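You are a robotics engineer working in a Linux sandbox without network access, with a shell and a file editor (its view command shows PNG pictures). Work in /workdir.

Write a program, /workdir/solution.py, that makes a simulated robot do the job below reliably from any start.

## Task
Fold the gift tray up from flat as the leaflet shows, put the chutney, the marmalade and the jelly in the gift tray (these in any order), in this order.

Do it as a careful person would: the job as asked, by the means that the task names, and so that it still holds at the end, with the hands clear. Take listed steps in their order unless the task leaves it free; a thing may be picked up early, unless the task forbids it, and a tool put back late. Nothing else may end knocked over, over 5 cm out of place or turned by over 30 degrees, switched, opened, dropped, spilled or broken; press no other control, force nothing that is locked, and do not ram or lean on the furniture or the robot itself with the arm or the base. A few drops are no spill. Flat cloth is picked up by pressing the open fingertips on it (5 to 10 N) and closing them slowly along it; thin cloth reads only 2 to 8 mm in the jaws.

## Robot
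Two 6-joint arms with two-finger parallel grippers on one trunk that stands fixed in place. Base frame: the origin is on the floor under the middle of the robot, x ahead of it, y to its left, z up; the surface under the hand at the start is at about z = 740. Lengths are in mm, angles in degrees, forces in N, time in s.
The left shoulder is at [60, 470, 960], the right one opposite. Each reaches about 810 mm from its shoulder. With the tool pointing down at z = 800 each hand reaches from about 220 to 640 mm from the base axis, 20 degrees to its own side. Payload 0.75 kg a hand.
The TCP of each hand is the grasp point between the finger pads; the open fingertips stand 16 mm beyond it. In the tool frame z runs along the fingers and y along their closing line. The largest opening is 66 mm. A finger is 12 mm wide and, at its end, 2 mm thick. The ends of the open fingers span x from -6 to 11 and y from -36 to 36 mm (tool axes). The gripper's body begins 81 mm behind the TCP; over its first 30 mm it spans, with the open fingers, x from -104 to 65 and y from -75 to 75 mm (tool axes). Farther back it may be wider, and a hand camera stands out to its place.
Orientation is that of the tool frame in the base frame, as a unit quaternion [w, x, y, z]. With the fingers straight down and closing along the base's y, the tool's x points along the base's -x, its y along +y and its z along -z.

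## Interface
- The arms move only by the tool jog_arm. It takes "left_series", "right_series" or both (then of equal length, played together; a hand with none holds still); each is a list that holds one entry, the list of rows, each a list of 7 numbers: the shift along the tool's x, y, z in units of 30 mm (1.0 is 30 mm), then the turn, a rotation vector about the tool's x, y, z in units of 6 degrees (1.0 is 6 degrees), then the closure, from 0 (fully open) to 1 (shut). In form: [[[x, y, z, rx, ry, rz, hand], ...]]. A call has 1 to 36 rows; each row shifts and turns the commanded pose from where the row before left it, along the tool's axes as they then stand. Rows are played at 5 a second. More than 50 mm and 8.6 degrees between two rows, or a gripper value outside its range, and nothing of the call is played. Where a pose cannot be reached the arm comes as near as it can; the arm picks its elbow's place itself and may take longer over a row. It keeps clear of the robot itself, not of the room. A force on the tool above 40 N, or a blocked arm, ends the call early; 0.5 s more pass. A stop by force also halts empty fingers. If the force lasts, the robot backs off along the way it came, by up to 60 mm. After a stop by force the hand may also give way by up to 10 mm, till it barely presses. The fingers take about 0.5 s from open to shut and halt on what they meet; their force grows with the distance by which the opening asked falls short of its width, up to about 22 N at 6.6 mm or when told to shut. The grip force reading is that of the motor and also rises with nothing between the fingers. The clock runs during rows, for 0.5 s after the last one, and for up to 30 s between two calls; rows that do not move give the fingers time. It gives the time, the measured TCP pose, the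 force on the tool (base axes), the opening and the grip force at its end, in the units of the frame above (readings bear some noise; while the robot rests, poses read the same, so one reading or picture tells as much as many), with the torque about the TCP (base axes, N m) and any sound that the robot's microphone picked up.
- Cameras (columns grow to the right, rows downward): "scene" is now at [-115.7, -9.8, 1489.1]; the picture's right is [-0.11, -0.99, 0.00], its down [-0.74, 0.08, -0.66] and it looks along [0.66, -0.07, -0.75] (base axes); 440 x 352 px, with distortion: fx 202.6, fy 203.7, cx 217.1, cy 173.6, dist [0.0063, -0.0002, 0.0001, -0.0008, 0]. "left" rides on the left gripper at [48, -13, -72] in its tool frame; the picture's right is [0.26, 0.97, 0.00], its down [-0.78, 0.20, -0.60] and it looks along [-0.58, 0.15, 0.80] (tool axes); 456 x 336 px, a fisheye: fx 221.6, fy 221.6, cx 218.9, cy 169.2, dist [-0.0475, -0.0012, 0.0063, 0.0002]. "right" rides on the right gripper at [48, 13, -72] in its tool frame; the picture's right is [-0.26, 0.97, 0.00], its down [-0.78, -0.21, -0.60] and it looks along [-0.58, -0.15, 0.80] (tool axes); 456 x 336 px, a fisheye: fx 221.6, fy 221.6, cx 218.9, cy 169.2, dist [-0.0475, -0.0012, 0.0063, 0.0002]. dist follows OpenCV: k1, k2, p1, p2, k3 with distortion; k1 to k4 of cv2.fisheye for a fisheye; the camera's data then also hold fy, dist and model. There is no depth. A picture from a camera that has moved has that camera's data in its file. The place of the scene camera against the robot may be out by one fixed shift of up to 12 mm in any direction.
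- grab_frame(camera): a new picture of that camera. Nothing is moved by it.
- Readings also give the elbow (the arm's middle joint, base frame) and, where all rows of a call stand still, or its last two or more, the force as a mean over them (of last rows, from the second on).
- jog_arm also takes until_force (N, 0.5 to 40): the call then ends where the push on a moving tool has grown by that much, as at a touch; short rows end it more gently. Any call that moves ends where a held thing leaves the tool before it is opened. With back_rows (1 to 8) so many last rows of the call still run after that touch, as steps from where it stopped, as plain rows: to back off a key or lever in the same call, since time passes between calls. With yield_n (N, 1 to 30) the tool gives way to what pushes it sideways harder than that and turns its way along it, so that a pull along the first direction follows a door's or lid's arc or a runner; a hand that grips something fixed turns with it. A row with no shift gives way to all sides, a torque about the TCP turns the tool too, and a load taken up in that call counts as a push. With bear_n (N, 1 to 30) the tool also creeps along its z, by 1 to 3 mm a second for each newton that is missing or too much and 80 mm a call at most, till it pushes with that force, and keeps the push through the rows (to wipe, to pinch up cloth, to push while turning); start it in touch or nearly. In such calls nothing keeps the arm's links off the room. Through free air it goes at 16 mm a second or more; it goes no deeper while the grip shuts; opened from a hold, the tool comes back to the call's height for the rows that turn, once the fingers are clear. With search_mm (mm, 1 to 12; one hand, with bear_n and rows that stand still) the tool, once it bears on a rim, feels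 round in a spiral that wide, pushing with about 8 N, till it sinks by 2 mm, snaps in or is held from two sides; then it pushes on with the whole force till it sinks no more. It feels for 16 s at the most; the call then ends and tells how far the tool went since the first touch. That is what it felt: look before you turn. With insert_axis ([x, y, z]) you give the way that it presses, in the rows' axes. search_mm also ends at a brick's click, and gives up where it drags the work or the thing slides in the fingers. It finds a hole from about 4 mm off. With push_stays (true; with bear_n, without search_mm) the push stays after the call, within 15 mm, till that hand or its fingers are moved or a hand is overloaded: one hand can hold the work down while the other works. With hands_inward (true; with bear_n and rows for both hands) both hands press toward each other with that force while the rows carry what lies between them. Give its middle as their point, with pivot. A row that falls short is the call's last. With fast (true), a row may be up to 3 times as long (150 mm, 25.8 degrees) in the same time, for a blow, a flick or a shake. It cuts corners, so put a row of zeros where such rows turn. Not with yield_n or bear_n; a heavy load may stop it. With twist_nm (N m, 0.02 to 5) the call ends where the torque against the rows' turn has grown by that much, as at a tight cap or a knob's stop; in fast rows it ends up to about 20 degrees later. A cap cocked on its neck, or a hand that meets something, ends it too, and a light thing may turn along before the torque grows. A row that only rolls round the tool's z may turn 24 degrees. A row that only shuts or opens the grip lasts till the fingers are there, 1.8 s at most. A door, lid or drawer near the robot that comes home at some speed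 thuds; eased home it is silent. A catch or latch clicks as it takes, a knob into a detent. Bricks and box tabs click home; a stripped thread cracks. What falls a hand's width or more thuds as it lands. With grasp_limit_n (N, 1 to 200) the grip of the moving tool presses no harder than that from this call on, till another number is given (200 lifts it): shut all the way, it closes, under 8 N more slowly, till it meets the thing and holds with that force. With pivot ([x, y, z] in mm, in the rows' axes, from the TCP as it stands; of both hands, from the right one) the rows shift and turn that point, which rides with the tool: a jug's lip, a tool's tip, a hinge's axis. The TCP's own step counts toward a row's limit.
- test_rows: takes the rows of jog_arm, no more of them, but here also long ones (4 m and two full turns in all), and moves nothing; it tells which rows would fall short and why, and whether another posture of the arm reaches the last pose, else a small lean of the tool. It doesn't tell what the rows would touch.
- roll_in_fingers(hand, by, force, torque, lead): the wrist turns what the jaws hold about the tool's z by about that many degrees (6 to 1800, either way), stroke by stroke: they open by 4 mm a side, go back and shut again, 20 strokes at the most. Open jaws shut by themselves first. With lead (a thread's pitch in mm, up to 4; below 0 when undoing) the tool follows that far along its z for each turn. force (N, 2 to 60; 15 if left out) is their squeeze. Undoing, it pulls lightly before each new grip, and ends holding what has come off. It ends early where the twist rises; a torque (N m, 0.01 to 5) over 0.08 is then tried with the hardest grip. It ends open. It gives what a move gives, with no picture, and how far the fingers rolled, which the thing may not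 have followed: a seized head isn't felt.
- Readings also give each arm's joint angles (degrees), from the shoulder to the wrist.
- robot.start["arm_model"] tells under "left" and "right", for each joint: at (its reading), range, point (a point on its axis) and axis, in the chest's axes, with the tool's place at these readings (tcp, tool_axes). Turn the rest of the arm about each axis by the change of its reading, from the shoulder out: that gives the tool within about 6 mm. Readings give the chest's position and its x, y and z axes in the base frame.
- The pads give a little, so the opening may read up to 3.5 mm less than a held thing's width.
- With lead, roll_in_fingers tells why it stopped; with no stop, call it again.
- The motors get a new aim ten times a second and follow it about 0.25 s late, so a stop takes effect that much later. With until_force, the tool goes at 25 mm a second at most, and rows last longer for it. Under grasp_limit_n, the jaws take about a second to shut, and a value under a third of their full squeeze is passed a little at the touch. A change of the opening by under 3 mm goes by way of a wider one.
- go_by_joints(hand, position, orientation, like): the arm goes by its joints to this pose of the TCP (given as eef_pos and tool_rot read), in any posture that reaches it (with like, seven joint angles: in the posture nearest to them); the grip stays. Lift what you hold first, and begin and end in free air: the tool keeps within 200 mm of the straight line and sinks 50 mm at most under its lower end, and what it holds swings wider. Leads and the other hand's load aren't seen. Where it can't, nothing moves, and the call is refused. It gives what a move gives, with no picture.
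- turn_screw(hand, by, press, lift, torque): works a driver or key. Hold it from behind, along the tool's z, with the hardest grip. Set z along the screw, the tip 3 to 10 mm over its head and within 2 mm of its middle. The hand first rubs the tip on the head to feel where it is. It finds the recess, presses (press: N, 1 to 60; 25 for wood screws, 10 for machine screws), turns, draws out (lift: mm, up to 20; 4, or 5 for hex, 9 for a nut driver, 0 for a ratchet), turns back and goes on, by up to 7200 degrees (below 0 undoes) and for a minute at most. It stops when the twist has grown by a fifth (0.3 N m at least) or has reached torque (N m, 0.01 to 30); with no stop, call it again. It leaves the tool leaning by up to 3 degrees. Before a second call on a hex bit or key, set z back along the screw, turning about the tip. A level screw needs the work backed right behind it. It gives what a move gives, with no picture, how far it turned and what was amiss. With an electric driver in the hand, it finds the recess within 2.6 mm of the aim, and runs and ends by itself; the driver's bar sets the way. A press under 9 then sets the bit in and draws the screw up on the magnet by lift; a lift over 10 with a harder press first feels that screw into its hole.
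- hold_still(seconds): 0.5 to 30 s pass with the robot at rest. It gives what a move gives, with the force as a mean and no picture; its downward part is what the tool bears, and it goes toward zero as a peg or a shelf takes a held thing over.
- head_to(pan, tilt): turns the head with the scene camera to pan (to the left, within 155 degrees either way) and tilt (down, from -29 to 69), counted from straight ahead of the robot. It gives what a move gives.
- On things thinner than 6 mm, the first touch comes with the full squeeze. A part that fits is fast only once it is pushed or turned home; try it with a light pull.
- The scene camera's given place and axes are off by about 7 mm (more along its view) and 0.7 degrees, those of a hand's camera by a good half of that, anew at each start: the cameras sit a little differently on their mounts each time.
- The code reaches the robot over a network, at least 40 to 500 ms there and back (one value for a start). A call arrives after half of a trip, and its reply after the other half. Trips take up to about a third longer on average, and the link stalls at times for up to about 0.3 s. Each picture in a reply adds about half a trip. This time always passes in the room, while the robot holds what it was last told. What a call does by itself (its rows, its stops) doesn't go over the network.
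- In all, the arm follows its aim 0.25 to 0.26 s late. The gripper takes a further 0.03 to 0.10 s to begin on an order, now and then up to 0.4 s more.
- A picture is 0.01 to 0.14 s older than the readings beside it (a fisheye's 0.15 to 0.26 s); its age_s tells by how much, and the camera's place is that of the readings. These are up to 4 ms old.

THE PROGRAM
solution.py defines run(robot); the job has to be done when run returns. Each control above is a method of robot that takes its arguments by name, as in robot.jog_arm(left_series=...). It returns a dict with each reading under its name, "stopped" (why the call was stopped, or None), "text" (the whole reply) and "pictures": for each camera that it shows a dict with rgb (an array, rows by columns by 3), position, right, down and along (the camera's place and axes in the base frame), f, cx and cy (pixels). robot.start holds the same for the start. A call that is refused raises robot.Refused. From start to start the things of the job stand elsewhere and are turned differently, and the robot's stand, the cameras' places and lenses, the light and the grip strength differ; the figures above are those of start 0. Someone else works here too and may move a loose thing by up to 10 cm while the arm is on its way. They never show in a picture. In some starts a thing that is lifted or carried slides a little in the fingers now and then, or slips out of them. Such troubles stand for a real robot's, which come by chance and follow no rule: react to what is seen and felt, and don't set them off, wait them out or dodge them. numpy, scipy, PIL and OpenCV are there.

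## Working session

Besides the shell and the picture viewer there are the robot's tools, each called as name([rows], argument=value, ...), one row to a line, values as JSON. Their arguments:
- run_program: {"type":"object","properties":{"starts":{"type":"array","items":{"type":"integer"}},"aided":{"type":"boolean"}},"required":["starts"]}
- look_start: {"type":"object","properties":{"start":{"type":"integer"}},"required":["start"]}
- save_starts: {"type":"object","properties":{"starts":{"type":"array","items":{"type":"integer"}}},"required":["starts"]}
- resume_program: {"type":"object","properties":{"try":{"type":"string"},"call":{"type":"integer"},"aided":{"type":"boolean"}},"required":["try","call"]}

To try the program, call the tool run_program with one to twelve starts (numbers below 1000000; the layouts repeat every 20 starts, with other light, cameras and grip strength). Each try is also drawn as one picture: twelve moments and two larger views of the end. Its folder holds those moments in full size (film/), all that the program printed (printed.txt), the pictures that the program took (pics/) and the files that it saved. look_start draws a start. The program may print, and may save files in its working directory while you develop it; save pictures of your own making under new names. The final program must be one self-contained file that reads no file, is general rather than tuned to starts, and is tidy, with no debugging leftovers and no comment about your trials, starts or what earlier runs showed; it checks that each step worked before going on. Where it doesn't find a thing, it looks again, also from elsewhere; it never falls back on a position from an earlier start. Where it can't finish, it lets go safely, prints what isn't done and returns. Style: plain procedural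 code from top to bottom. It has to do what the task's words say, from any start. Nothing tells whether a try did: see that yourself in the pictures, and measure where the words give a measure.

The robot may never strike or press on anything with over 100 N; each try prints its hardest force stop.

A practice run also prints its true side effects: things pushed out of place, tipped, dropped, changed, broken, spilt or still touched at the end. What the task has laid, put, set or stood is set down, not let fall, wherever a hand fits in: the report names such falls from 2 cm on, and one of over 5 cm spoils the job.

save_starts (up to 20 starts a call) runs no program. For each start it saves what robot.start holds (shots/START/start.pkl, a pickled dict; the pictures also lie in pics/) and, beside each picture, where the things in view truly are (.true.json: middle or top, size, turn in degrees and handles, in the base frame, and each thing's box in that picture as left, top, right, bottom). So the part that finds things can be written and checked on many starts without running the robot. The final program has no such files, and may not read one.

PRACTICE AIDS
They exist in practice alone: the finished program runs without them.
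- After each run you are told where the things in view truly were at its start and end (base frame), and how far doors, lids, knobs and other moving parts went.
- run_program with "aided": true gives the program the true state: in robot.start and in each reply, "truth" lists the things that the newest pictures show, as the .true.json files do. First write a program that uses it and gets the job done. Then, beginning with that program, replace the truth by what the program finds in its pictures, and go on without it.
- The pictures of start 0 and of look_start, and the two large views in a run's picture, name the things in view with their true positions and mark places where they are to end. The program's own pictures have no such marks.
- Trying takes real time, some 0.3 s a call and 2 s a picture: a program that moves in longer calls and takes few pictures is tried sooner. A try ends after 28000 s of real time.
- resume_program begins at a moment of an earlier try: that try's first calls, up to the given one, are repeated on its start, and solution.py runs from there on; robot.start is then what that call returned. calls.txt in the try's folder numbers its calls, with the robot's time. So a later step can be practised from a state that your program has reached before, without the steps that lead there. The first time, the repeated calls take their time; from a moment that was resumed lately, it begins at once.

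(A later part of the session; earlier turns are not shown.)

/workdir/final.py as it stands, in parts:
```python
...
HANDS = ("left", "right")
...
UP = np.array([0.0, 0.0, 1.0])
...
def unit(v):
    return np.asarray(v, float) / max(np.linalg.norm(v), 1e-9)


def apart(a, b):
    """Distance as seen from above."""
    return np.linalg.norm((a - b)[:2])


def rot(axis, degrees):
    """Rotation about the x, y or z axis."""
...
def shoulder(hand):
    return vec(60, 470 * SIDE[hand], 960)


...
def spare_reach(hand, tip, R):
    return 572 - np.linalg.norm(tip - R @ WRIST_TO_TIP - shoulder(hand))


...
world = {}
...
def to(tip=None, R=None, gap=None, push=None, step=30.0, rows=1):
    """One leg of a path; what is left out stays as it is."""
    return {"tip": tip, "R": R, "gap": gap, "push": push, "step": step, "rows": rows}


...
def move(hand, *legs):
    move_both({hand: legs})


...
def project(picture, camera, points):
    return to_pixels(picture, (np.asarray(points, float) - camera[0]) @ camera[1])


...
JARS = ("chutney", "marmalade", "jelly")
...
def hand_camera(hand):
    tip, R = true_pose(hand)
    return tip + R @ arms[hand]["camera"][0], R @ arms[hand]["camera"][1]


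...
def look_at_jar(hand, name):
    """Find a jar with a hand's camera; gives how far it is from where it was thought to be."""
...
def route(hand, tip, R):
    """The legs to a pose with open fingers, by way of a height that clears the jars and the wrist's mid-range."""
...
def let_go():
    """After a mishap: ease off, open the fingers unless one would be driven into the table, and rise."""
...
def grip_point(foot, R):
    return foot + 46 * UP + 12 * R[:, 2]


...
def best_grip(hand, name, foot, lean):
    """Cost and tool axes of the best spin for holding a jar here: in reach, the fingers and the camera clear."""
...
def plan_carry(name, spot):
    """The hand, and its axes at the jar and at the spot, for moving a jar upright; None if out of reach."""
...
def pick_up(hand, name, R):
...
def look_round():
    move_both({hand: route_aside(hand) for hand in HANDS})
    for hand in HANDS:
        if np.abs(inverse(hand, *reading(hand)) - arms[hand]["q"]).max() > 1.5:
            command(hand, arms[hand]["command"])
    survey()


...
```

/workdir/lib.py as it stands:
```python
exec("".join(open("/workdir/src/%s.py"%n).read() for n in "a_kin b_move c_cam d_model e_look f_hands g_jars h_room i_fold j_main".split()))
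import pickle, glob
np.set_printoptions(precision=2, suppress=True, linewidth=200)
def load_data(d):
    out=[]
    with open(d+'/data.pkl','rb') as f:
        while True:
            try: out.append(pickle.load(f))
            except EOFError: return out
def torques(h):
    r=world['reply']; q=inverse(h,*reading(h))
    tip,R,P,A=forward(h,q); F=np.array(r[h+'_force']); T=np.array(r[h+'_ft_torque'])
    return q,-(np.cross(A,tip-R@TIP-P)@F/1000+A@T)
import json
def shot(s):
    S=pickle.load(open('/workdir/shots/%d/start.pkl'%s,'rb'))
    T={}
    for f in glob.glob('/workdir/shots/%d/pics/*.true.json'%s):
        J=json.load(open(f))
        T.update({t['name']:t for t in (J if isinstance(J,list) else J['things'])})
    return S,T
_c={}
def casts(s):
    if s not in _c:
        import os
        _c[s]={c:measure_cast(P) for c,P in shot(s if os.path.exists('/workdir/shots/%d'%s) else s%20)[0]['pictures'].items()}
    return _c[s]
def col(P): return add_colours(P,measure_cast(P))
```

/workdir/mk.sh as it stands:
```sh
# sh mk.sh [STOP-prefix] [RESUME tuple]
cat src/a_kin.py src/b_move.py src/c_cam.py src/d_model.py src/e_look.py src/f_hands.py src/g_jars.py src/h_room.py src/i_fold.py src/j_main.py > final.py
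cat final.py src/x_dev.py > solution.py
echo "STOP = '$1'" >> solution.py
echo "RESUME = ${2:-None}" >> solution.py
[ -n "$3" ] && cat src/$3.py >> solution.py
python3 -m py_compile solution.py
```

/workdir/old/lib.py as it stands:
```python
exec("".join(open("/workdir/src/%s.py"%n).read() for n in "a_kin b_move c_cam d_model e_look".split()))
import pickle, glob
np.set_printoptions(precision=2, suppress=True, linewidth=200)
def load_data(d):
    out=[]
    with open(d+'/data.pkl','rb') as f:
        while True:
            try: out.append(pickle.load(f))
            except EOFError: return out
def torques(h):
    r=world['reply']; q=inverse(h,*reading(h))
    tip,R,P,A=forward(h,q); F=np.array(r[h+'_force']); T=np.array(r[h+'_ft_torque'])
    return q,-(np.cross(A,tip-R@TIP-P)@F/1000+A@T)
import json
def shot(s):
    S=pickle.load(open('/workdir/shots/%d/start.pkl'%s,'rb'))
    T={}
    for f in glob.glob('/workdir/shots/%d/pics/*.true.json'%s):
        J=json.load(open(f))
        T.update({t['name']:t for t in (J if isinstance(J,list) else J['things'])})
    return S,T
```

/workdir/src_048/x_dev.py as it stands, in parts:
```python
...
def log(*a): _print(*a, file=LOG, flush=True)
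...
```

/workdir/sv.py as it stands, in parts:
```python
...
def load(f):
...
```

run_program(starts=[181,183,184,187,189,179], aided=true)

```text
start 181: the program ran to its end; ended at 49 s after 21 calls; force stops 0; side effects: none; picture: runs/049_start181/film.png
truly, at the start (base frame, mm): gift tray middle [450.0, -56.0, 741.0], turned -52.0 degrees; chutney middle [508.0, 376.0, 771.0], turned -123.0 degrees; gift tray inside top [454.0, -54.0, 743.0], turned -52.0 degrees; marmalade middle [412.0, -390.0, 771.0], turned 8.0 degrees; jelly middle [584.0, -380.0, 771.0], turned -107.0 degrees; gift tray right front ear middle [475.0, -218.0, 741.0], turned to 0.0 degrees (shut 90.0, open 0.0); gift tray left front ear middle [299.0, 7.0, 741.0], turned to -0.0 degrees (shut 90.0, open 0.0); gift tray left wall top middle [346.0, 78.0, 741.0], turned to -0.0 degrees (shut 90.0, open 0.0); gift tray left inner wall middle [331.0, 98.0, 741.0], turned to -0.0 degrees (shut 90.0, open 0.0); gift tray left outer wall middle [362.0, 57.0, 741.0], turned to 0.0 degrees (shut 90.0, open 0.0); gift tray front wall middle [386.0, -106.0, 741.0], turned to -0.0 degrees (shut 90.0, open 0.0); gift tray right outer wall middle [539.0, -169.0, 741.0], turned to 0.0 degrees (shut 90.0, open 0.0); gift tray right wall top middle [555.0, -190.0, 741.0], turned to -0.0 degrees (shut 90.0, open 0.0); gift tray right inner wall middle [570.0, -210.0, 741.0], turned to -0.0 degrees (shut 90.0, open 0.0); gift tray left back ear middle [426.0, 106.0, 741.0], turned to 0.0 degrees (shut 90.0, open 0.0); gift tray back wall middle [515.0, -6.0, 741.0], turned to -0.0 degrees (shut 90.0, open 0.0)
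truly, at the end (base frame, mm): gift tray middle [450.0, -56.0, 741.0], turned -52.0 degrees; chutney middle [503.0, 431.0, 763.0], turned -171.0 degrees; gift tray inside top [454.0, -54.0, 743.0], turned -52.0 degrees; marmalade middle [395.0, -358.0, 771.0], turned 1.0 degrees; jelly middle [579.0, -342.0, 771.0], turned -110.0 degrees; gift tray right inner wall middle [570.0, -210.0, 741.0], turned to -0.0 degrees (shut 90.0, open 0.0); gift tray right wall top middle [555.0, -190.0, 741.0], turned to -0.0 degrees (shut 90.0, open 0.0); gift tray right front ear middle [475.0, -218.0, 741.0], turned to 0.0 degrees (shut 90.0, open 0.0); gift tray right outer wall middle [539.0, -169.0, 741.0], turned to 0.0 degrees (shut 90.0, open 0.0); gift tray right back ear middle [602.0, -120.0, 741.0], turned to -0.0 degrees (shut 90.0, open 0.0); leaflet middle [795.0, -140.0, 873.0], turned -81.0 degrees; gift tray front wall middle [386.0, -106.0, 741.0], turned to -0.0 degrees (shut 90.0, open 0.0); gift tray back wall middle [515.0, -6.0, 741.0], turned to -0.0 degrees (shut 90.0, open 0.0); gift tray left back ear middle [426.0, 106.0, 741.0], turned to 0.0 degrees (shut 90.0, open 0.0); gift tray left inner wall middle [331.0, 98.0, 741.0], turned to -0.0 degrees (shut 90.0, open 0.0); gift tray left wall top middle [346.0, 78.0, 741.0], turned to -0.0 degrees (shut 90.0, open 0.0)
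truly, parts that move: gift tray right front ear turns from 90 (shut) to 0 (open) degrees: 0 at the start, 0 to 0 on the way, 0 at the end; gift tray left front ear turns from 90 (shut) to 0 (open) degrees: -0 at the start, -0 to -0 on the way, -0 at the end; gift tray left wall top turns from 90 (shut) to 0 (open) degrees: -0 at the start, -0 to -0 on the way, -0 at the end; gift tray left inner wall turns from 90 (shut) to 0 (open) degrees: -0 at the start, -0 to -0 on the way, -0 at the end; gift tray left outer wall turns from 90 (shut) to 0 (open) degrees: 0 at the start, 0 to 0 on the way, 0 at the end; gift tray front wall turns from 90 (shut) to 0 (open) degrees: -0 at the start, -0 to -0 on the way, -0 at the end; gift tray right outer wall turns from 90 (shut) to 0 (open) degrees: 0 at the start, 0 to 0 on the way, 0 at the end; gift tray right wall top turns from 90 (shut) to 0 (open) degrees: -0 at the start, -0 to -0 on the way, -0 at the end
The tray is folded and holds the three jars.

start 183: the program ran to its end; ended at 56 s after 21 calls; force stops 0; side effects: none; picture: runs/049_start183/film.png
truly, at the start (base frame, mm): gift tray middle [407.0, -40.0, 741.0], turned 117.0 degrees; chutney middle [294.0, 260.0, 771.0], turned 179.0 degrees; gift tray inside top [403.0, -41.0, 743.0], turned 117.0 degrees; marmalade middle [399.0, -308.0, 771.0], turned -144.0 degrees; jelly middle [621.0, -388.0, 771.0], turned 175.0 degrees; gift tray right outer wall middle [342.0, 88.0, 741.0], turned to 0.0 degrees (shut 90.0, open 0.0); gift tray right wall top middle [330.0, 112.0, 741.0], turned to -0.0 degrees (shut 90.0, open 0.0); gift tray right inner wall middle [319.0, 134.0, 741.0], turned to -0.0 degrees (shut 90.0, open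 0.0); gift tray right back ear middle [271.0, 52.0, 741.0], turned to -0.0 degrees (shut 90.0, open 0.0); gift tray right front ear middle [414.0, 124.0, 741.0], turned to 0.0 degrees (shut 90.0, open 0.0); gift tray back wall middle [334.0, -76.0, 741.0], turned to -0.0 degrees (shut 90.0, open 0.0); gift tray front wall middle [480.0, -3.0, 741.0], turned to -0.0 degrees (shut 90.0, open 0.0); gift tray left back ear middle [400.0, -203.0, 741.0], turned to 0.0 degrees (shut 90.0, open 0.0); gift tray left wall top middle [483.0, -191.0, 741.0], turned to -0.0 degrees (shut 90.0, open 0.0); gift tray left inner wall middle [495.0, -213.0, 741.0], turned to -0.0 degrees (shut 90.0, open 0.0); gift tray left outer wall middle [472.0, -168.0, 741.0], turned to 0.0 degrees (shut 90.0, open 0.0)
truly, at the end (base frame, mm): gift tray middle [407.0, -40.0, 741.0], turned 117.0 degrees; chutney middle [301.0, 218.0, 771.0], turned 180.0 degrees; gift tray inside top [403.0, -41.0, 743.0], turned 117.0 degrees; marmalade middle [420.0, -272.0, 771.0], turned -154.0 degrees; jelly middle [655.0, -404.0, 771.0], turned 165.0 degrees; gift tray right inner wall middle [319.0, 134.0, 741.0], turned to -0.0 degrees (shut 90.0, open 0.0); gift tray right wall top middle [330.0, 112.0, 741.0], turned to -0.0 degrees (shut 90.0, open 0.0); gift tray right outer wall middle [342.0, 88.0, 741.0], turned to 0.0 degrees (shut 90.0, open 0.0); gift tray right front ear middle [414.0, 124.0, 741.0], turned to 0.0 degrees (shut 90.0, open 0.0); gift tray right back ear middle [271.0, 52.0, 741.0], turned to -0.0 degrees (shut 90.0, open 0.0); gift tray left inner wall middle [495.0, -213.0, 741.0], turned to -0.0 degrees (shut 90.0, open 0.0); gift tray left wall top middle [483.0, -191.0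, 741.0], turned to -0.0 degrees (shut 90.0, open 0.0); gift tray front wall middle [480.0, -3.0, 741.0], turned to -0.0 degrees (shut 90.0, open 0.0); gift tray left outer wall middle [472.0, -168.0, 741.0], turned to 0.0 degrees (shut 90.0, open 0.0); gift tray left front ear middle [543.0, -131.0, 741.0], turned to -0.0 degrees (shut 90.0, open 0.0); gift tray back wall middle [334.0, -76.0, 741.0], turned to -0.0 degrees (shut 90.0, open 0.0)
truly, parts that move: gift tray right outer wall turns from 90 (shut) to 0 (open) degrees: 0 at the start, 0 to 0 on the way, 0 at the end; gift tray right wall top turns from 90 (shut) to 0 (open) degrees: -0 at the start, -0 to -0 on the way, -0 at the end; gift tray right inner wall turns from 90 (shut) to 0 (open) degrees: -0 at the start, -0 to -0 on the way, -0 at the end; gift tray right back ear turns from 90 (shut) to 0 (open) degrees: -0 at the start, -0 to -0 on the way, -0 at the end; gift tray right front ear turns from 90 (shut) to 0 (open) degrees: 0 at the start, 0 to 0 on the way, 0 at the end; gift tray back wall turns from 90 (shut) to 0 (open) degrees: -0 at the start, -0 to -0 on the way, -0 at the end; gift tray front wall turns from 90 (shut) to 0 (open) degrees: -0 at the start, -0 to -0 on the way, -0 at the end; gift tray left back ear turns from 90 (shut) to 0 (open) degrees: 0 at the start, 0 to 0 on the way, 0 at the end
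The tray is folded and holds the three jars.

start 184: the program ran to its end; ended at 55 s after 21 calls; force stops 0; side effects: none; picture: runs/049_start184/film.png
truly, at the start (base frame, mm): gift tray middle [472.0, -28.0, 741.0], turned 74.0 degrees; chutney middle [328.0, 214.0, 771.0], turned 35.0 degrees; gift tray inside top [468.0, -27.0, 743.0], turned 74.0 degrees; marmalade middle [350.0, -241.0, 771.0], turned -160.0 degrees; jelly middle [558.0, -337.0, 771.0], turned -43.0 degrees; gift tray left inner wall middle [420.0, -216.0, 741.0], turned to -0.0 degrees (shut 90.0, open 0.0); gift tray left back ear middle [356.0, -145.0, 741.0], turned to 0.0 degrees (shut 90.0, open 0.0); gift tray left wall top middle [426.0, -192.0, 741.0], turned to -0.0 degrees (shut 90.0, open 0.0); gift tray left outer wall middle [433.0, -167.0, 741.0], turned to 0.0 degrees (shut 90.0, open 0.0); gift tray left front ear middle [511.0, -188.0, 741.0], turned to -0.0 degrees (shut 90.0, open 0.0); gift tray back wall middle [393.0, -6.0, 741.0], turned to -0.0 degrees (shut 90.0, open 0.0); gift tray right back ear middle [433.0, 131.0, 741.0], turned to -0.0 degrees (shut 90.0, open 0.0); gift tray front wall middle [551.0, -50.0, 741.0], turned to -0.0 degrees (shut 90.0, open 0.0); gift tray right outer wall middle [510.0, 110.0, 741.0], turned to 0.0 degrees (shut 90.0, open 0.0); gift tray right wall top middle [517.0, 135.0, 741.0], turned to -0.0 degrees (shut 90.0, open 0.0); gift tray right inner wall middle [524.0, 159.0, 741.0], turned to -0.0 degrees (shut 90.0, open 0.0)
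truly, at the end (base frame, mm): gift tray middle [489.0, 0.0, 742.0], turned 77.0 degrees; chutney middle [302.0, 229.0, 771.0], turned 19.0 degrees; gift tray inside top [485.0, 1.0, 743.0], turned 77.0 degrees; marmalade middle [382.0, -221.0, 771.0], turned -145.0 degrees; jelly middle [591.0, -355.0, 771.0], turned -41.0 degrees; gift tray right back ear middle [445.0, 158.0, 742.0], turned to 0.0 degrees (shut 90.0, open 0.0); gift tray back wall middle [410.0, 19.0, 742.0], turned to 0.0 degrees (shut 90.0, open 0.0); gift tray left front ear middle [534.0, -157.0, 742.0], turned to 0.0 degrees (shut 90.0, open 0.0); gift tray left inner wall middle [444.0, -189.0, 742.0], turned to -0.1 degrees (shut 90.0, open 0.0); gift tray left wall top middle [450.0, -164.0, 742.0], turned to -0.1 degrees (shut 90.0, open 0.0); gift tray right outer wall middle [523.0, 140.0, 742.0], turned to -0.0 degrees (shut 90.0, open 0.0); gift tray right inner wall middle [535.0, 190.0, 741.0], turned to 0.0 degrees (shut 90.0, open 0.0); gift tray left outer wall middle [456.0, -139.0, 742.0], turned to 0.1 degrees (shut 90.0, open 0.0); gift tray left back ear middle [378.0, -120.0, 742.0], turned to 0.0 degrees (shut 90.0, open 0.0); gift tray right front ear middle [601.0, 121.0, 742.0], turned to 0.0 degrees (shut 90.0, open 0.0); gift tray front wall middle [569.0, -19.0, 742.0], turned to -0.0 degrees (shut 90.0, open 0.0)
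truly, parts that move: gift tray left inner wall turns from 90 (shut) to 0 (open) degrees: -0 at the start, -0.1 to -0 on the way, -0.1 at the end; gift tray left back ear turns from 90 (shut) to 0 (open) degrees: 0 at the start, 0 to 0 on the way, 0 at the end; gift tray left wall top turns from 90 (shut) to 0 (open) degrees: -0 at the start, -0.1 to -0 on the way, -0.1 at the end; gift tray left outer wall turns from 90 (shut) to 0 (open) degrees: 0 at the start, 0 to 0.1 on the way, 0.1 at the end; gift tray left front ear turns from 90 (shut) to 0 (open) degrees: -0 at the start, -0 to -0 on the way, 0 at the end; gift tray back wall turns from 90 (shut) to 0 (open) degrees: -0 at the start, -0 to -0 on the way, 0 at the end; gift tray right back ear turns from 90 (shut) to 0 (open) degrees: -0 at the start, -0 to -0 on the way, 0 at the end; gift tray front wall turns from 90 (shut) to 0 (open) degrees: -0 at the start, -0 to -0 on the way, -0 at the end
The tray is folded and holds the three jars.

start 187: the program ran to its end; ended at 50 s after 21 calls; force stops 0; side effects: none; picture: runs/049_start187/film.png
truly, at the start (base frame, mm): gift tray middle [373.0, -82.0, 741.0], turned -86.0 degrees; chutney middle [445.0, 259.0, 771.0], turned -23.0 degrees; gift tray inside top [377.0, -81.0, 743.0], turned -86.0 degrees; marmalade middle [546.0, -201.0, 771.0], turned 76.0 degrees; jelly middle [421.0, -435.0, 771.0], turned 110.0 degrees; gift tray left front ear middle [284.0, 56.0, 741.0], turned to -0.0 degrees (shut 90.0, open 0.0); gift tray right front ear middle [301.0, -229.0, 741.0], turned to 0.0 degrees (shut 90.0, open 0.0); gift tray left outer wall middle [364.0, 62.0, 741.0], turned to 0.0 degrees (shut 90.0, open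 0.0); gift tray left wall top middle [362.0, 87.0, 741.0], turned to -0.0 degrees (shut 90.0, open 0.0); gift tray right inner wall middle [385.0, -276.0, 741.0], turned to -0.0 degrees (shut 90.0, open 0.0); gift tray left inner wall middle [361.0, 113.0, 741.0], turned to -0.0 degrees (shut 90.0, open 0.0); gift tray right wall top middle [383.0, -251.0, 741.0], turned to -0.0 degrees (shut 90.0, open 0.0); gift tray right outer wall middle [381.0, -225.0, 741.0], turned to 0.0 degrees (shut 90.0, open 0.0); gift tray front wall middle [291.0, -87.0, 741.0], turned to -0.0 degrees (shut 90.0, open 0.0); gift tray left back ear middle [444.0, 66.0, 741.0], turned to 0.0 degrees (shut 90.0, open 0.0); gift tray right back ear middle [462.0, -219.0, 741.0], turned to -0.0 degrees (shut 90.0, open 0.0)
truly, at the end (base frame, mm): gift tray middle [373.0, -82.0, 741.0], turned -86.0 degrees; chutney middle [389.0, 277.0, 763.0], turned -117.0 degrees; gift tray inside top [377.0, -81.0, 743.0], turned -86.0 degrees; marmalade middle [532.0, -239.0, 771.0], turned 77.0 degrees; jelly middle [397.0, -448.0, 771.0], turned 76.0 degrees; gift tray left inner wall middle [361.0, 113.0, 741.0], turned to -0.0 degrees (shut 90.0, open 0.0); gift tray right inner wall middle [385.0, -276.0, 741.0], turned to -0.0 degrees (shut 90.0, open 0.0); gift tray left wall top middle [362.0, 87.0, 741.0], turned to -0.0 degrees (shut 90.0, open 0.0); gift tray right wall top middle [383.0, -251.0, 741.0], turned to -0.0 degrees (shut 90.0, open 0.0); gift tray left outer wall middle [364.0, 62.0, 741.0], turned to 0.0 degrees (shut 90.0, open 0.0); gift tray left back ear middle [444.0, 66.0, 741.0], turned to 0.0 degrees (shut 90.0, open 0.0); gift tray right outer wall middle [381.0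, -225.0, 741.0], turned to 0.0 degrees (shut 90.0, open 0.0); gift tray left front ear middle [284.0, 56.0, 741.0], turned to -0.0 degrees (shut 90.0, open 0.0); gift tray right front ear middle [301.0, -229.0, 741.0], turned to 0.0 degrees (shut 90.0, open 0.0); gift tray right back ear middle [462.0, -219.0, 741.0], turned to -0.0 degrees (shut 90.0, open 0.0); gift tray back wall middle [454.0, -77.0, 741.0], turned to -0.0 degrees (shut 90.0, open 0.0)
truly, parts that move: gift tray left front ear turns from 90 (shut) to 0 (open) degrees: -0 at the start, -0 to -0 on the way, -0 at the end; gift tray right front ear turns from 90 (shut) to 0 (open) degrees: 0 at the start, 0 to 0 on the way, 0 at the end; gift tray left outer wall turns from 90 (shut) to 0 (open) degrees: 0 at the start, 0 to 0 on the way, 0 at the end; gift tray left wall top turns from 90 (shut) to 0 (open) degrees: -0 at the start, -0 to -0 on the way, -0 at the end; gift tray right inner wall turns from 90 (shut) to 0 (open) degrees: -0 at the start, -0 to -0 on the way, -0 at the end; gift tray left inner wall turns from 90 (shut) to 0 (open) degrees: -0 at the start, -0 to -0 on the way, -0 at the end; gift tray right wall top turns from 90 (shut) to 0 (open) degrees: -0 at the start, -0 to -0 on the way, -0 at the end; gift tray right outer wall turns from 90 (shut) to 0 (open) degrees: 0 at the start, 0 to 0 on the way, 0 at the end
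The tray is folded and holds the three jars.

start 189: the program ran to its end; ended at 55 s after 21 calls; force stops 0; side effects: none; picture: runs/049_start189/film.png
truly, at the start (base frame, mm): gift tray middle [414.0, -152.0, 741.0], turned -87.0 degrees; chutney middle [370.0, 199.0, 771.0], turned -56.0 degrees; gift tray inside top [418.0, -152.0, 743.0], turned -87.0 degrees; marmalade middle [429.0, -459.0, 771.0], turned -95.0 degrees; jelly middle [551.0, -465.0, 771.0], turned -159.0 degrees; gift tray left front ear middle [326.0, -14.0, 741.0], turned to -0.0 degrees (shut 90.0, open 0.0); gift tray left wall top middle [404.0, 17.0, 741.0], turned to -0.0 degrees (shut 90.0, open 0.0); gift tray left inner wall middle [403.0, 42.0, 741.0], turned to -0.0 degrees (shut 90.0, open 0.0); gift tray left outer wall middle [406.0, -9.0, 741.0], turned to 0.0 degrees (shut 90.0, open 0.0); gift tray left back ear middle [486.0, -5.0, 741.0], turned to 0.0 degrees (shut 90.0, open 0.0); gift tray front wall middle [332.0, -157.0, 741.0], turned to -0.0 degrees (shut 90.0, open 0.0); gift tray back wall middle [495.0, -148.0, 741.0], turned to -0.0 degrees (shut 90.0, open 0.0); gift tray right inner wall middle [424.0, -347.0, 741.0], turned to -0.0 degrees (shut 90.0, open 0.0); gift tray right wall top middle [423.0, -322.0, 741.0], turned to -0.0 degrees (shut 90.0, open 0.0); gift tray right front ear middle [341.0, -300.0, 741.0], turned to 0.0 degrees (shut 90.0, open 0.0); gift tray right outer wall middle [421.0, -296.0, 741.0], turned to 0.0 degrees (shut 90.0, open 0.0)
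truly, at the end (base frame, mm): gift tray middle [414.0, -152.0, 741.0], turned -87.0 degrees; chutney middle [340.0, 165.0, 771.0], turned -51.0 degrees; gift tray inside top [418.0, -152.0, 743.0], turned -87.0 degrees; marmalade middle [467.0, -467.0, 771.0], turned -84.0 degrees; jelly middle [508.0, -433.0, 763.0], turned -123.0 degrees; gift tray right inner wall middle [424.0, -347.0, 741.0], turned to -0.0 degrees (shut 90.0, open 0.0); gift tray right wall top middle [423.0, -322.0, 741.0], turned to -0.0 degrees (shut 90.0, open 0.0); gift tray right back ear middle [502.0, -291.0, 741.0], turned to -0.0 degrees (shut 90.0, open 0.0); gift tray right outer wall middle [421.0, -296.0, 741.0], turned to 0.0 degrees (shut 90.0, open 0.0); gift tray left inner wall middle [403.0, 42.0, 741.0], turned to -0.0 degrees (shut 90.0, open 0.0); gift tray left wall top middle [404.0, 17.0, 741.0], turned to -0.0 degrees (shut 90.0, open 0.0); gift tray right front ear middle [341.0, -300.0, 741.0], turned to 0.0 degrees (shut 90.0, open 0.0); gift tray left front ear middle [326.0, -14.0, 741.0], turned to -0.0 degrees (shut 90.0, open 0.0); gift tray left outer wall middle [406.0, -9.0, 741.0], turned to 0.0 degrees (shut 90.0, open 0.0); gift tray left back ear middle [486.0, -5.0, 741.0], turned to 0.0 degrees (shut 90.0, open 0.0); gift tray back wall middle [495.0, -148.0, 741.0], turned to -0.0 degrees (shut 90.0, open 0.0)
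truly, parts that move: gift tray left front ear turns from 90 (shut) to 0 (open) degrees: -0 at the start, -0 to -0 on the way, -0 at the end; gift tray left wall top turns from 90 (shut) to 0 (open) degrees: -0 at the start, -0 to -0 on the way, -0 at the end; gift tray left inner wall turns from 90 (shut) to 0 (open) degrees: -0 at the start, -0 to -0 on the way, -0 at the end; gift tray left outer wall turns from 90 (shut) to 0 (open) degrees: 0 at the start, 0 to 0 on the way, 0 at the end; gift tray left back ear turns from 90 (shut) to 0 (open) degrees: 0 at the start, 0 to 0 on the way, 0 at the end; gift tray front wall turns from 90 (shut) to 0 (open) degrees: -0 at the start, -0 to -0 on the way, -0 at the end; gift tray back wall turns from 90 (shut) to 0 (open) degrees: -0 at the start, -0 to -0 on the way, -0 at the end; gift tray right inner wall turns from 90 (shut) to 0 (open) degrees: -0 at the start, -0 to -0 on the way, -0 at the end
The tray is folded and holds the three jars.

start 179: the program ran to its end; ended at 48 s after 21 calls; force stops 0; side effects: none; picture: runs/049_start179/film.png
truly, at the start (base frame, mm): gift tray middle [422.0, 58.0, 741.0], turned -107.0 degrees; chutney middle [592.0, 334.0, 771.0], turned 44.0 degrees; gift tray inside top [426.0, 57.0, 743.0], turned -107.0 degrees; marmalade middle [359.0, -388.0, 771.0], turned -114.0 degrees; jelly middle [522.0, -304.0, 771.0], turned 49.0 degrees; gift tray front wall middle [344.0, 81.0, 741.0], turned to -0.0 degrees (shut 90.0, open 0.0); gift tray right inner wall middle [365.0, -129.0, 741.0], turned to -0.0 degrees (shut 90.0, open 0.0); gift tray right wall top middle [372.0, -104.0, 741.0], turned to -0.0 degrees (shut 90.0, open 0.0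); gift tray left front ear middle [387.0, 218.0, 741.0], turned to -0.0 degrees (shut 90.0, open 0.0); gift tray right front ear middle [303.0, -56.0, 741.0], turned to 0.0 degrees (shut 90.0, open 0.0); gift tray right outer wall middle [380.0, -80.0, 741.0], turned to 0.0 degrees (shut 90.0, open 0.0); gift tray left outer wall middle [464.0, 195.0, 741.0], turned to 0.0 degrees (shut 90.0, open 0.0); gift tray back wall middle [500.0, 34.0, 741.0], turned to -0.0 degrees (shut 90.0, open 0.0); gift tray right back ear middle [457.0, -102.0, 741.0], turned to -0.0 degrees (shut 90.0, open 0.0); gift tray left wall top middle [471.0, 220.0, 741.0], turned to -0.0 degrees (shut 90.0, open 0.0); gift tray left inner wall middle [479.0, 244.0, 741.0], turned to -0.0 degrees (shut 90.0, open 0.0)
truly, at the end (base frame, mm): gift tray middle [422.0, 58.0, 741.0], turned -107.0 degrees; chutney middle [606.0, 303.0, 771.0], turned 39.0 degrees; gift tray inside top [426.0, 57.0, 743.0], turned -107.0 degrees; marmalade middle [396.0, -361.0, 771.0], turned -123.0 degrees; jelly middle [542.0, -328.0, 771.0], turned 33.0 degrees; gift tray left inner wall middle [479.0, 244.0, 741.0], turned to -0.0 degrees (shut 90.0, open 0.0); gift tray left back ear middle [540.0, 171.0, 741.0], turned to 0.0 degrees (shut 90.0, open 0.0); gift tray left wall top middle [471.0, 220.0, 741.0], turned to -0.0 degrees (shut 90.0, open 0.0); gift tray left outer wall middle [464.0, 195.0, 741.0], turned to 0.0 degrees (shut 90.0, open 0.0); gift tray left front ear middle [387.0, 218.0, 741.0], turned to -0.0 degrees (shut 90.0, open 0.0); gift tray right back ear middle [457.0, -102.0, 741.0], turned to -0.0 degrees (shut 90.0, open 0.0); gift tray right inner wall middle [365.0, -129.0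, 741.0], turned to -0.0 degrees (shut 90.0, open 0.0); gift tray right wall top middle [372.0, -104.0, 741.0], turned to -0.0 degrees (shut 90.0, open 0.0); gift tray back wall middle [500.0, 34.0, 741.0], turned to -0.0 degrees (shut 90.0, open 0.0); gift tray right outer wall middle [380.0, -80.0, 741.0], turned to 0.0 degrees (shut 90.0, open 0.0); leaflet middle [738.0, -103.0, 873.0], turned -111.0 degrees
truly, parts that move: gift tray front wall turns from 90 (shut) to 0 (open) degrees: -0 at the start, -0 to -0 on the way, -0 at the end; gift tray right inner wall turns from 90 (shut) to 0 (open) degrees: -0 at the start, -0 to -0 on the way, -0 at the end; gift tray right wall top turns from 90 (shut) to 0 (open) degrees: -0 at the start, -0 to -0 on the way, -0 at the end; gift tray left front ear turns from 90 (shut) to 0 (open) degrees: -0 at the start, -0 to -0 on the way, -0 at the end; gift tray right front ear turns from 90 (shut) to 0 (open) degrees: 0 at the start, 0 to 0 on the way, 0 at the end; gift tray right outer wall turns from 90 (shut) to 0 (open) degrees: 0 at the start, 0 to 0 on the way, 0 at the end; gift tray left outer wall turns from 90 (shut) to 0 (open) degrees: 0 at the start, 0 to 0 on the way, 0 at the end; gift tray back wall turns from 90 (shut) to 0 (open) degrees: -0 at the start, -0 to -0 on the way, -0 at the end
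The tray is folded and holds the three jars.
```

```bash
cd /workdir; cat > src/y3.py <<'E'
def topple(name, spin, out):
    foot = world["jars"][name]
    hand = min(HANDS, key=lambda h: apart(foot, shoulder(h)))
    R = best_grip(hand, name, foot, 25 if out else 5)[1]
    pick_up(hand, name, R)
    foot = world["jars"][name]
    R1 = rot("z", spin) @ R @ rot("y", 52 if out else -52)
    tip = foot + 30 * UP
    tip = tip - max(0, 10 - spare_reach(hand, tip, R1)) * unit((tip - shoulder(hand)) * [1, 1, 0])
    log("  axis", R1 @ R.T @ UP, np.degrees(np.arctan2(*(R1 @ R.T @ UP)[1::-1])))
    move(hand, to(foot + 70 * UP), to(tip + 40 * UP, R1), to(tip, step=10), to(rows=2), to(gap=66, rows=3), to(rows=4), to(tip + 80 * UP, step=15))
def fold_tray():
    look_round()
    rng = np.random.default_rng(int(world["origin"][0] * 10))
    for name in JARS:
        near = min(apart(world["jars"][name], shoulder(h)) for h in HANDS) < 440
        try: topple(name, rng.uniform(-80, 80), near and rng.random() < 0.7)
        except Exception as e: log(repr(e)); let_go()
    try: look_round()
    except Trouble as e: log(repr(e))
def pack_jars():
    for name in JARS:
        try:
            foot = world["jars"][name]
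            hand, R, _ = plan_carry(name, foot)
            for spin in (0, 40, -40):
                world["jars"][name] = foot
                move(hand, *route(hand, grip_point(foot, R) + 55 * UP, rot("z", spin) @ R))
                with suppress(Trouble): look_at_jar(hand, name)
        except Exception as e: log(repr(e))
E
sh mk.sh "" None y3
```

```text
(no output)
```

run_program(starts=[183,188,179], aided=true)

```text
start 183: the program ran to its end; ended at 123 s after 50 calls; force stops 0; side effects: none; picture: runs/050_start183/film.png
truly, at the start (base frame, mm): gift tray middle [407.0, -40.0, 741.0], turned 117.0 degrees; chutney middle [294.0, 260.0, 771.0], turned 179.0 degrees; gift tray inside top [403.0, -41.0, 743.0], turned 117.0 degrees; marmalade middle [399.0, -308.0, 771.0], turned -144.0 degrees; jelly middle [621.0, -388.0, 771.0], turned 175.0 degrees; gift tray right outer wall middle [342.0, 88.0, 741.0], turned to 0.0 degrees (shut 90.0, open 0.0); gift tray right wall top middle [330.0, 112.0, 741.0], turned to -0.0 degrees (shut 90.0, open 0.0); gift tray right inner wall middle [319.0, 134.0, 741.0], turned to -0.0 degrees (shut 90.0, open 0.0); gift tray right back ear middle [271.0, 52.0, 741.0], turned to -0.0 degrees (shut 90.0, open 0.0); gift tray right front ear middle [414.0, 124.0, 741.0], turned to 0.0 degrees (shut 90.0, open 0.0); gift tray back wall middle [334.0, -76.0, 741.0], turned to -0.0 degrees (shut 90.0, open 0.0); gift tray front wall middle [480.0, -3.0, 741.0], turned to -0.0 degrees (shut 90.0, open 0.0); gift tray left back ear middle [400.0, -203.0, 741.0], turned to 0.0 degrees (shut 90.0, open 0.0); gift tray left wall top middle [483.0, -191.0, 741.0], turned to -0.0 degrees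 (shut 90.0, open 0.0); gift tray left inner wall middle [495.0, -213.0, 741.0], turned to -0.0 degrees (shut 90.0, open 0.0); gift tray left outer wall middle [472.0, -168.0, 741.0], turned to 0.0 degrees (shut 90.0, open 0.0)
truly, at the end (base frame, mm): gift tray middle [407.0, -40.0, 741.0], turned 117.0 degrees; chutney middle [304.0, 257.0, 763.0], turned 75.0 degrees; gift tray inside top [403.0, -41.0, 743.0], turned 117.0 degrees; marmalade middle [377.0, -317.0, 763.0], turned -144.0 degrees; jelly middle [621.0, -358.0, 763.0], turned 25.0 degrees; gift tray right inner wall middle [319.0, 134.0, 741.0], turned to -0.0 degrees (shut 90.0, open 0.0); gift tray right wall top middle [330.0, 112.0, 741.0], turned to -0.0 degrees (shut 90.0, open 0.0); gift tray left inner wall middle [495.0, -213.0, 741.0], turned to -0.0 degrees (shut 90.0, open 0.0); gift tray right outer wall middle [342.0, 88.0, 741.0], turned to 0.0 degrees (shut 90.0, open 0.0); gift tray left wall top middle [483.0, -191.0, 741.0], turned to -0.0 degrees (shut 90.0, open 0.0); gift tray right front ear middle [414.0, 124.0, 741.0], turned to 0.0 degrees (shut 90.0, open 0.0); gift tray right back ear middle [271.0, 52.0, 741.0], turned to -0.0 degrees (shut 90.0, open 0.0); gift tray left outer wall middle [472.0, -168.0, 741.0], turned to 0.0 degrees (shut 90.0, open 0.0); gift tray left front ear middle [543.0, -131.0, 741.0], turned to -0.0 degrees (shut 90.0, open 0.0); gift tray left back ear middle [400.0, -203.0, 741.0], turned to 0.0 degrees (shut 90.0, open 0.0); gift tray front wall middle [480.0, -3.0, 741.0], turned to -0.0 degrees (shut 90.0, open 0.0)
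truly, parts that move: gift tray right outer wall turns from 90 (shut) to 0 (open) degrees: 0 at the start, 0 to 0 on the way, 0 at the end; gift tray right wall top turns from 90 (shut) to 0 (open) degrees: -0 at the start, -0 to -0 on the way, -0 at the end; gift tray right inner wall turns from 90 (shut) to 0 (open) degrees: -0 at the start, -0 to -0 on the way, -0 at the end; gift tray right back ear turns from 90 (shut) to 0 (open) degrees: -0 at the start, -0 to -0 on the way, -0 at the end; gift tray right front ear turns from 90 (shut) to 0 (open) degrees: 0 at the start, 0 to 0 on the way, 0 at the end; gift tray back wall turns from 90 (shut) to 0 (open) degrees: -0 at the start, -0 to -0 on the way, -0 at the end; gift tray front wall turns from 90 (shut) to 0 (open) degrees: -0 at the start, -0 to -0 on the way, -0 at the end; gift tray left back ear turns from 90 (shut) to 0 (open) degrees: 0 at the start, 0 to 0 on the way, 0 at the end
The tray is folded and holds the three jars.

start 188: the program ran to its end; ended at 121 s after 55 calls; force stops 0; side effects: none; picture: runs/050_start188/film.png
truly, at the start (base frame, mm): gift tray middle [487.0, -44.0, 741.0], turned 97.0 degrees; chutney middle [372.0, 349.0, 771.0], turned 8.0 degrees; gift tray inside top [483.0, -44.0, 743.0], turned 97.0 degrees; marmalade middle [537.0, -311.0, 771.0], turned 26.0 degrees; jelly middle [322.0, -186.0, 771.0], turned -89.0 degrees; gift tray left back ear middle [425.0, -195.0, 741.0], turned to 0.0 degrees (shut 90.0, open 0.0); gift tray left inner wall middle [511.0, -237.0, 741.0], turned to -0.0 degrees (shut 90.0, open 0.0); gift tray left wall top middle [508.0, -212.0, 741.0], turned to -0.0 degrees (shut 90.0, open 0.0); gift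 tray left outer wall middle [505.0, -186.0, 741.0], turned to 0.0 degrees (shut 90.0, open 0.0); gift tray right back ear middle [390.0, 88.0, 741.0], turned to -0.0 degrees (shut 90.0, open 0.0); gift tray right outer wall middle [469.0, 99.0, 741.0], turned to 0.0 degrees (shut 90.0, open 0.0); gift tray right wall top middle [466.0, 124.0, 741.0], turned to -0.0 degrees (shut 90.0, open 0.0); gift tray right inner wall middle [463.0, 150.0, 741.0], turned to -0.0 degrees (shut 90.0, open 0.0); gift tray back wall middle [406.0, -54.0, 741.0], turned to -0.0 degrees (shut 90.0, open 0.0); gift tray left front ear middle [584.0, -176.0, 741.0], turned to -0.0 degrees (shut 90.0, open 0.0); gift tray right front ear middle [549.0, 108.0, 741.0], turned to 0.0 degrees (shut 90.0, open 0.0)
truly, at the end (base frame, mm): gift tray middle [487.0, -44.0, 741.0], turned 97.0 degrees; chutney middle [370.0, 322.0, 763.0], turned 136.0 degrees; gift tray inside top [483.0, -44.0, 743.0], turned 97.0 degrees; marmalade middle [497.0, -377.0, 763.0], turned 91.0 degrees; jelly middle [347.0, -198.0, 763.0], turned -122.0 degrees; gift tray left back ear middle [425.0, -195.0, 741.0], turned to 0.0 degrees (shut 90.0, open 0.0); gift tray back wall middle [406.0, -54.0, 741.0], turned to -0.0 degrees (shut 90.0, open 0.0); gift tray left outer wall middle [505.0, -186.0, 741.0], turned to 0.0 degrees (shut 90.0, open 0.0); gift tray left wall top middle [508.0, -212.0, 741.0], turned to -0.0 degrees (shut 90.0, open 0.0); gift tray left inner wall middle [511.0, -237.0, 741.0], turned to -0.0 degrees (shut 90.0, open 0.0); gift tray right inner wall middle [463.0, 150.0, 741.0], turned to -0.0 degrees (shut 90.0, open 0.0); gift tray right wall top middle [466.0, 124.0, 741.0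], turned to -0.0 degrees (shut 90.0, open 0.0); gift tray right back ear middle [390.0, 88.0, 741.0], turned to -0.0 degrees (shut 90.0, open 0.0); gift tray left front ear middle [584.0, -176.0, 741.0], turned to -0.0 degrees (shut 90.0, open 0.0); gift tray right outer wall middle [469.0, 99.0, 741.0], turned to 0.0 degrees (shut 90.0, open 0.0); gift tray front wall middle [568.0, -34.0, 741.0], turned to -0.0 degrees (shut 90.0, open 0.0)
truly, parts that move: gift tray left back ear turns from 90 (shut) to 0 (open) degrees: 0 at the start, 0 to 0 on the way, 0 at the end; gift tray left inner wall turns from 90 (shut) to 0 (open) degrees: -0 at the start, -0 to -0 on the way, -0 at the end; gift tray left wall top turns from 90 (shut) to 0 (open) degrees: -0 at the start, -0 to -0 on the way, -0 at the end; gift tray left outer wall turns from 90 (shut) to 0 (open) degrees: 0 at the start, 0 to 0 on the way, 0 at the end; gift tray right back ear turns from 90 (shut) to 0 (open) degrees: -0 at the start, -0 to -0 on the way, -0 at the end; gift tray right outer wall turns from 90 (shut) to 0 (open) degrees: 0 at the start, 0 to 0 on the way, 0 at the end; gift tray right wall top turns from 90 (shut) to 0 (open) degrees: -0 at the start, -0 to -0 on the way, -0 at the end; gift tray right inner wall turns from 90 (shut) to 0 (open) degrees: -0 at the start, -0 to -0 on the way, -0 at the end
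The tray is folded and holds the three jars.

start 179: the program ran to its end; ended at 108 s after 54 calls; force stops 0; side effects: none; picture: runs/050_start179/film.png
truly, at the start (base frame, mm): gift tray middle [422.0, 58.0, 741.0], turned -107.0 degrees; chutney middle [592.0, 334.0, 771.0], turned 44.0 degrees; gift tray inside top [426.0, 57.0, 743.0], turned -107.0 degrees; marmalade middle [359.0, -388.0, 771.0], turned -114.0 degrees; jelly middle [522.0, -304.0, 771.0], turned 49.0 degrees; gift tray front wall middle [344.0, 81.0, 741.0], turned to -0.0 degrees (shut 90.0, open 0.0); gift tray right inner wall middle [365.0, -129.0, 741.0], turned to -0.0 degrees (shut 90.0, open 0.0); gift tray right wall top middle [372.0, -104.0, 741.0], turned to -0.0 degrees (shut 90.0, open 0.0); gift tray left front ear middle [387.0, 218.0, 741.0], turned to -0.0 degrees (shut 90.0, open 0.0); gift tray right front ear middle [303.0, -56.0, 741.0], turned to 0.0 degrees (shut 90.0, open 0.0); gift tray right outer wall middle [380.0, -80.0, 741.0], turned to 0.0 degrees (shut 90.0, open 0.0); gift tray left outer wall middle [464.0, 195.0, 741.0], turned to 0.0 degrees (shut 90.0, open 0.0); gift tray back wall middle [500.0, 34.0, 741.0], turned to -0.0 degrees (shut 90.0, open 0.0); gift tray right back ear middle [457.0, -102.0, 741.0], turned to -0.0 degrees (shut 90.0, open 0.0); gift tray left wall top middle [471.0, 220.0, 741.0], turned to -0.0 degrees (shut 90.0, open 0.0); gift tray left inner wall middle [479.0, 244.0, 741.0], turned to -0.0 degrees (shut 90.0, open 0.0)
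truly, at the end (base frame, mm): gift tray middle [422.0, 58.0, 741.0], turned -107.0 degrees; chutney middle [582.0, 361.0, 763.0], turned 48.0 degrees; gift tray inside top [426.0, 57.0, 743.0], turned -107.0 degrees; marmalade middle [376.0, -396.0, 763.0], turned -106.0 degrees; jelly middle [519.0, -333.0, 763.0], turned 151.0 degrees; gift tray left inner wall middle [479.0, 244.0, 741.0], turned to -0.0 degrees (shut 90.0, open 0.0); gift tray left wall top middle [471.0, 220.0, 741.0], turned to -0.0 degrees (shut 90.0, open 0.0); gift tray left outer wall middle [464.0, 195.0, 741.0], turned to 0.0 degrees (shut 90.0, open 0.0); gift tray left back ear middle [540.0, 171.0, 741.0], turned to 0.0 degrees (shut 90.0, open 0.0); gift tray left front ear middle [387.0, 218.0, 741.0], turned to -0.0 degrees (shut 90.0, open 0.0); gift tray right back ear middle [457.0, -102.0, 741.0], turned to -0.0 degrees (shut 90.0, open 0.0); gift tray right inner wall middle [365.0, -129.0, 741.0], turned to -0.0 degrees (shut 90.0, open 0.0); gift tray right wall top middle [372.0, -104.0, 741.0], turned to -0.0 degrees (shut 90.0, open 0.0); gift tray right outer wall middle [380.0, -80.0, 741.0], turned to 0.0 degrees (shut 90.0, open 0.0); gift tray right front ear middle [303.0, -56.0, 741.0], turned to 0.0 degrees (shut 90.0, open 0.0); gift tray back wall middle [500.0, 34.0, 741.0], turned to -0.0 degrees (shut 90.0, open 0.0)
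truly, parts that move: gift tray front wall turns from 90 (shut) to 0 (open) degrees: -0 at the start, -0 to -0 on the way, -0 at the end; gift tray right inner wall turns from 90 (shut) to 0 (open) degrees: -0 at the start, -0 to -0 on the way, -0 at the end; gift tray right wall top turns from 90 (shut) to 0 (open) degrees: -0 at the start, -0 to -0 on the way, -0 at the end; gift tray left front ear turns from 90 (shut) to 0 (open) degrees: -0 at the start, -0 to -0 on the way, -0 at the end; gift tray right front ear turns from 90 (shut) to 0 (open) degrees: 0 at the start, 0 to 0 on the way, 0 at the end; gift tray right outer wall turns from 90 (shut) to 0 (open) degrees: 0 at the start, 0 to 0 on the way, 0 at the end; gift tray left outer wall turns from 90 (shut) to 0 (open) degrees: 0 at the start, 0 to 0 on the way, 0 at the end; gift tray back wall turns from 90 (shut) to 0 (open) degrees: -0 at the start, -0 to -0 on the way, -0 at the end
The tray is folded and holds the three jars.
```

```bash
cd /workdir; for s in 183 188 179; do grep "axis\|survey \|Trouble\|  jar" runs/050_start$s/log.txt | awk '/axis/{print} /survey/{n++} /Trouble/{n=2} n>=2{print}' | cut -c1-100; done; cat > t38.py <<'E'
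from sv import *
fs=[]
for f in sorted(glob.glob('runs/050_*/snap_*.pkl')+glob.glob('runs/049_*/snap_*.pkl'))+['runs/044_start177/snap_078.pkl','runs/041_start111/snap_071.pkl']:
    S=pickle.load(open(f,'rb'))
    if S['cam']!='scene' and isinstance(S['args'],str) and S['T'][S['args']].get('tilt',0)>60: fs.append(f)
pickle.dump(fs,open('lying.pkl','wb'))
ims=[]
for f in fs:
    S=load(f); P=S['pic']; c=project(P,hand_camera(S['cam']),S['T'][S['args']]['centre']).astype(int)
    im=cv2.getRectSubPix(P['rgb'][...,::-1].copy(),(150,150),(float(c[0]),float(c[1])))[::-1,::-1].copy(); cv2.putText(im,str(len(ims)),(2,12),0,.4,(255,255,0)); ims.append(im)
while len(ims)%9: ims.append(ims[0]*0)
cv2.imwrite('v/a.png',np.vstack([np.hstack(ims[i:i+9]) for i in range(0,len(ims),9)]))
E
python3 t38.py
```

```text
  axis [ 0.7 -0.3  0.6] -19.7217212838969
  axis [ 0.4 -0.7  0.6] -58.953056245149654
  axis [-0.4  0.7  0.6] 122.76120181343911
  survey 8 err[-13  -3   0] edge 218 [-17 -18] [-48  32] [-48  17] 
  jar 9 l chutney moved 26.4 err [ 4. -2.] dz9.2
  jar 10 l chutney moved 13.0 err [-10.  -7.] dz14.6
  jar 11 l chutney moved 32.8 err [14. -6.] dz22.4
  jar 12 r marmalade moved 27.9 err [-27.  14.] dz11.0
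  jar 13 r marmalade moved 43.6 err [-20.  -1.] dz14.4
  jar 14 r marmalade moved 42.3 err [-15.   6.] dz21.0
  jar 15 r jelly moved 23.0 err [-26.  14.] dz19.2
  jar 16 r jelly moved 47.9 err [-12. -14.] dz25.2
  jar 17 r jelly moved 26.5 err [-23.  23.] dz29.4
  axis [-0.5 -0.6  0.6] -128.8483611808746
  axis [-0.8  0.1  0.6] 170.00378899279238
  axis [ 0.6 -0.5  0.6] -34.82572493394579
Trouble('the tray or a jar is not to be seen')
  jar 12 l chutney moved 21.8 err [-6.  3.] dz8.4
  jar 13 l chutney moved 25.1 err [-2. -0.] dz8.2
  jar 14 l chutney moved 29.0 err [-14.  -1.] dz14.8
  jar 15 r marmalade moved 37.3 err [-12. -10.] dz-1.2
  jar 16 r marmalade moved 35.1 err [-10. -14.] dz-7.2
  jar 17 r marmalade moved 35.7 err [-6. 11.] dz-10.6
  jar 18 r jelly moved 17.9 err [-12. -13.] dz-14.0
  jar 19 r jelly moved 26.0 err [ -6. -20.] dz-10.2
  jar 20 r jelly moved 9.9 err [-12.  -5.] dz-12.8
  axis [-0.6  0.5  0.6] 136.71046672628833
  axis [ 0.8 -0.1  0.6] -8.479126403209808
  axis [-0.4 -0.7  0.6] -123.02163709833452
  survey 10 err[-8  0 -1] edge 271 [-45 -11] [-59  33] [-51  22] 
  jar 11 l chutney moved 20.9 err [-35.   7.] dz10.2
  jar 12 l chutney moved 22.4 err [-29.   4.] dz14.4
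  jar 13 l chutney moved 30.4 err [-26.  13.] dz19.8
  jar 14 r marmalade moved 67.2 err [-1.  0.] dz10.0
  jar 15 r marmalade moved 45.3 err [-30.  -1.] dz11.8
  jar 16 r marmalade moved 60.6 err [-4.  7.] dz19.6
  jar 17 r jelly moved 42.0 err [-11.   9.] dz14.2
  jar 18 r jelly moved 41.5 err [-22.  -7.] dz7.0
  jar 19 r jelly moved 17.7 err [-34.  18.] dz5.2
```

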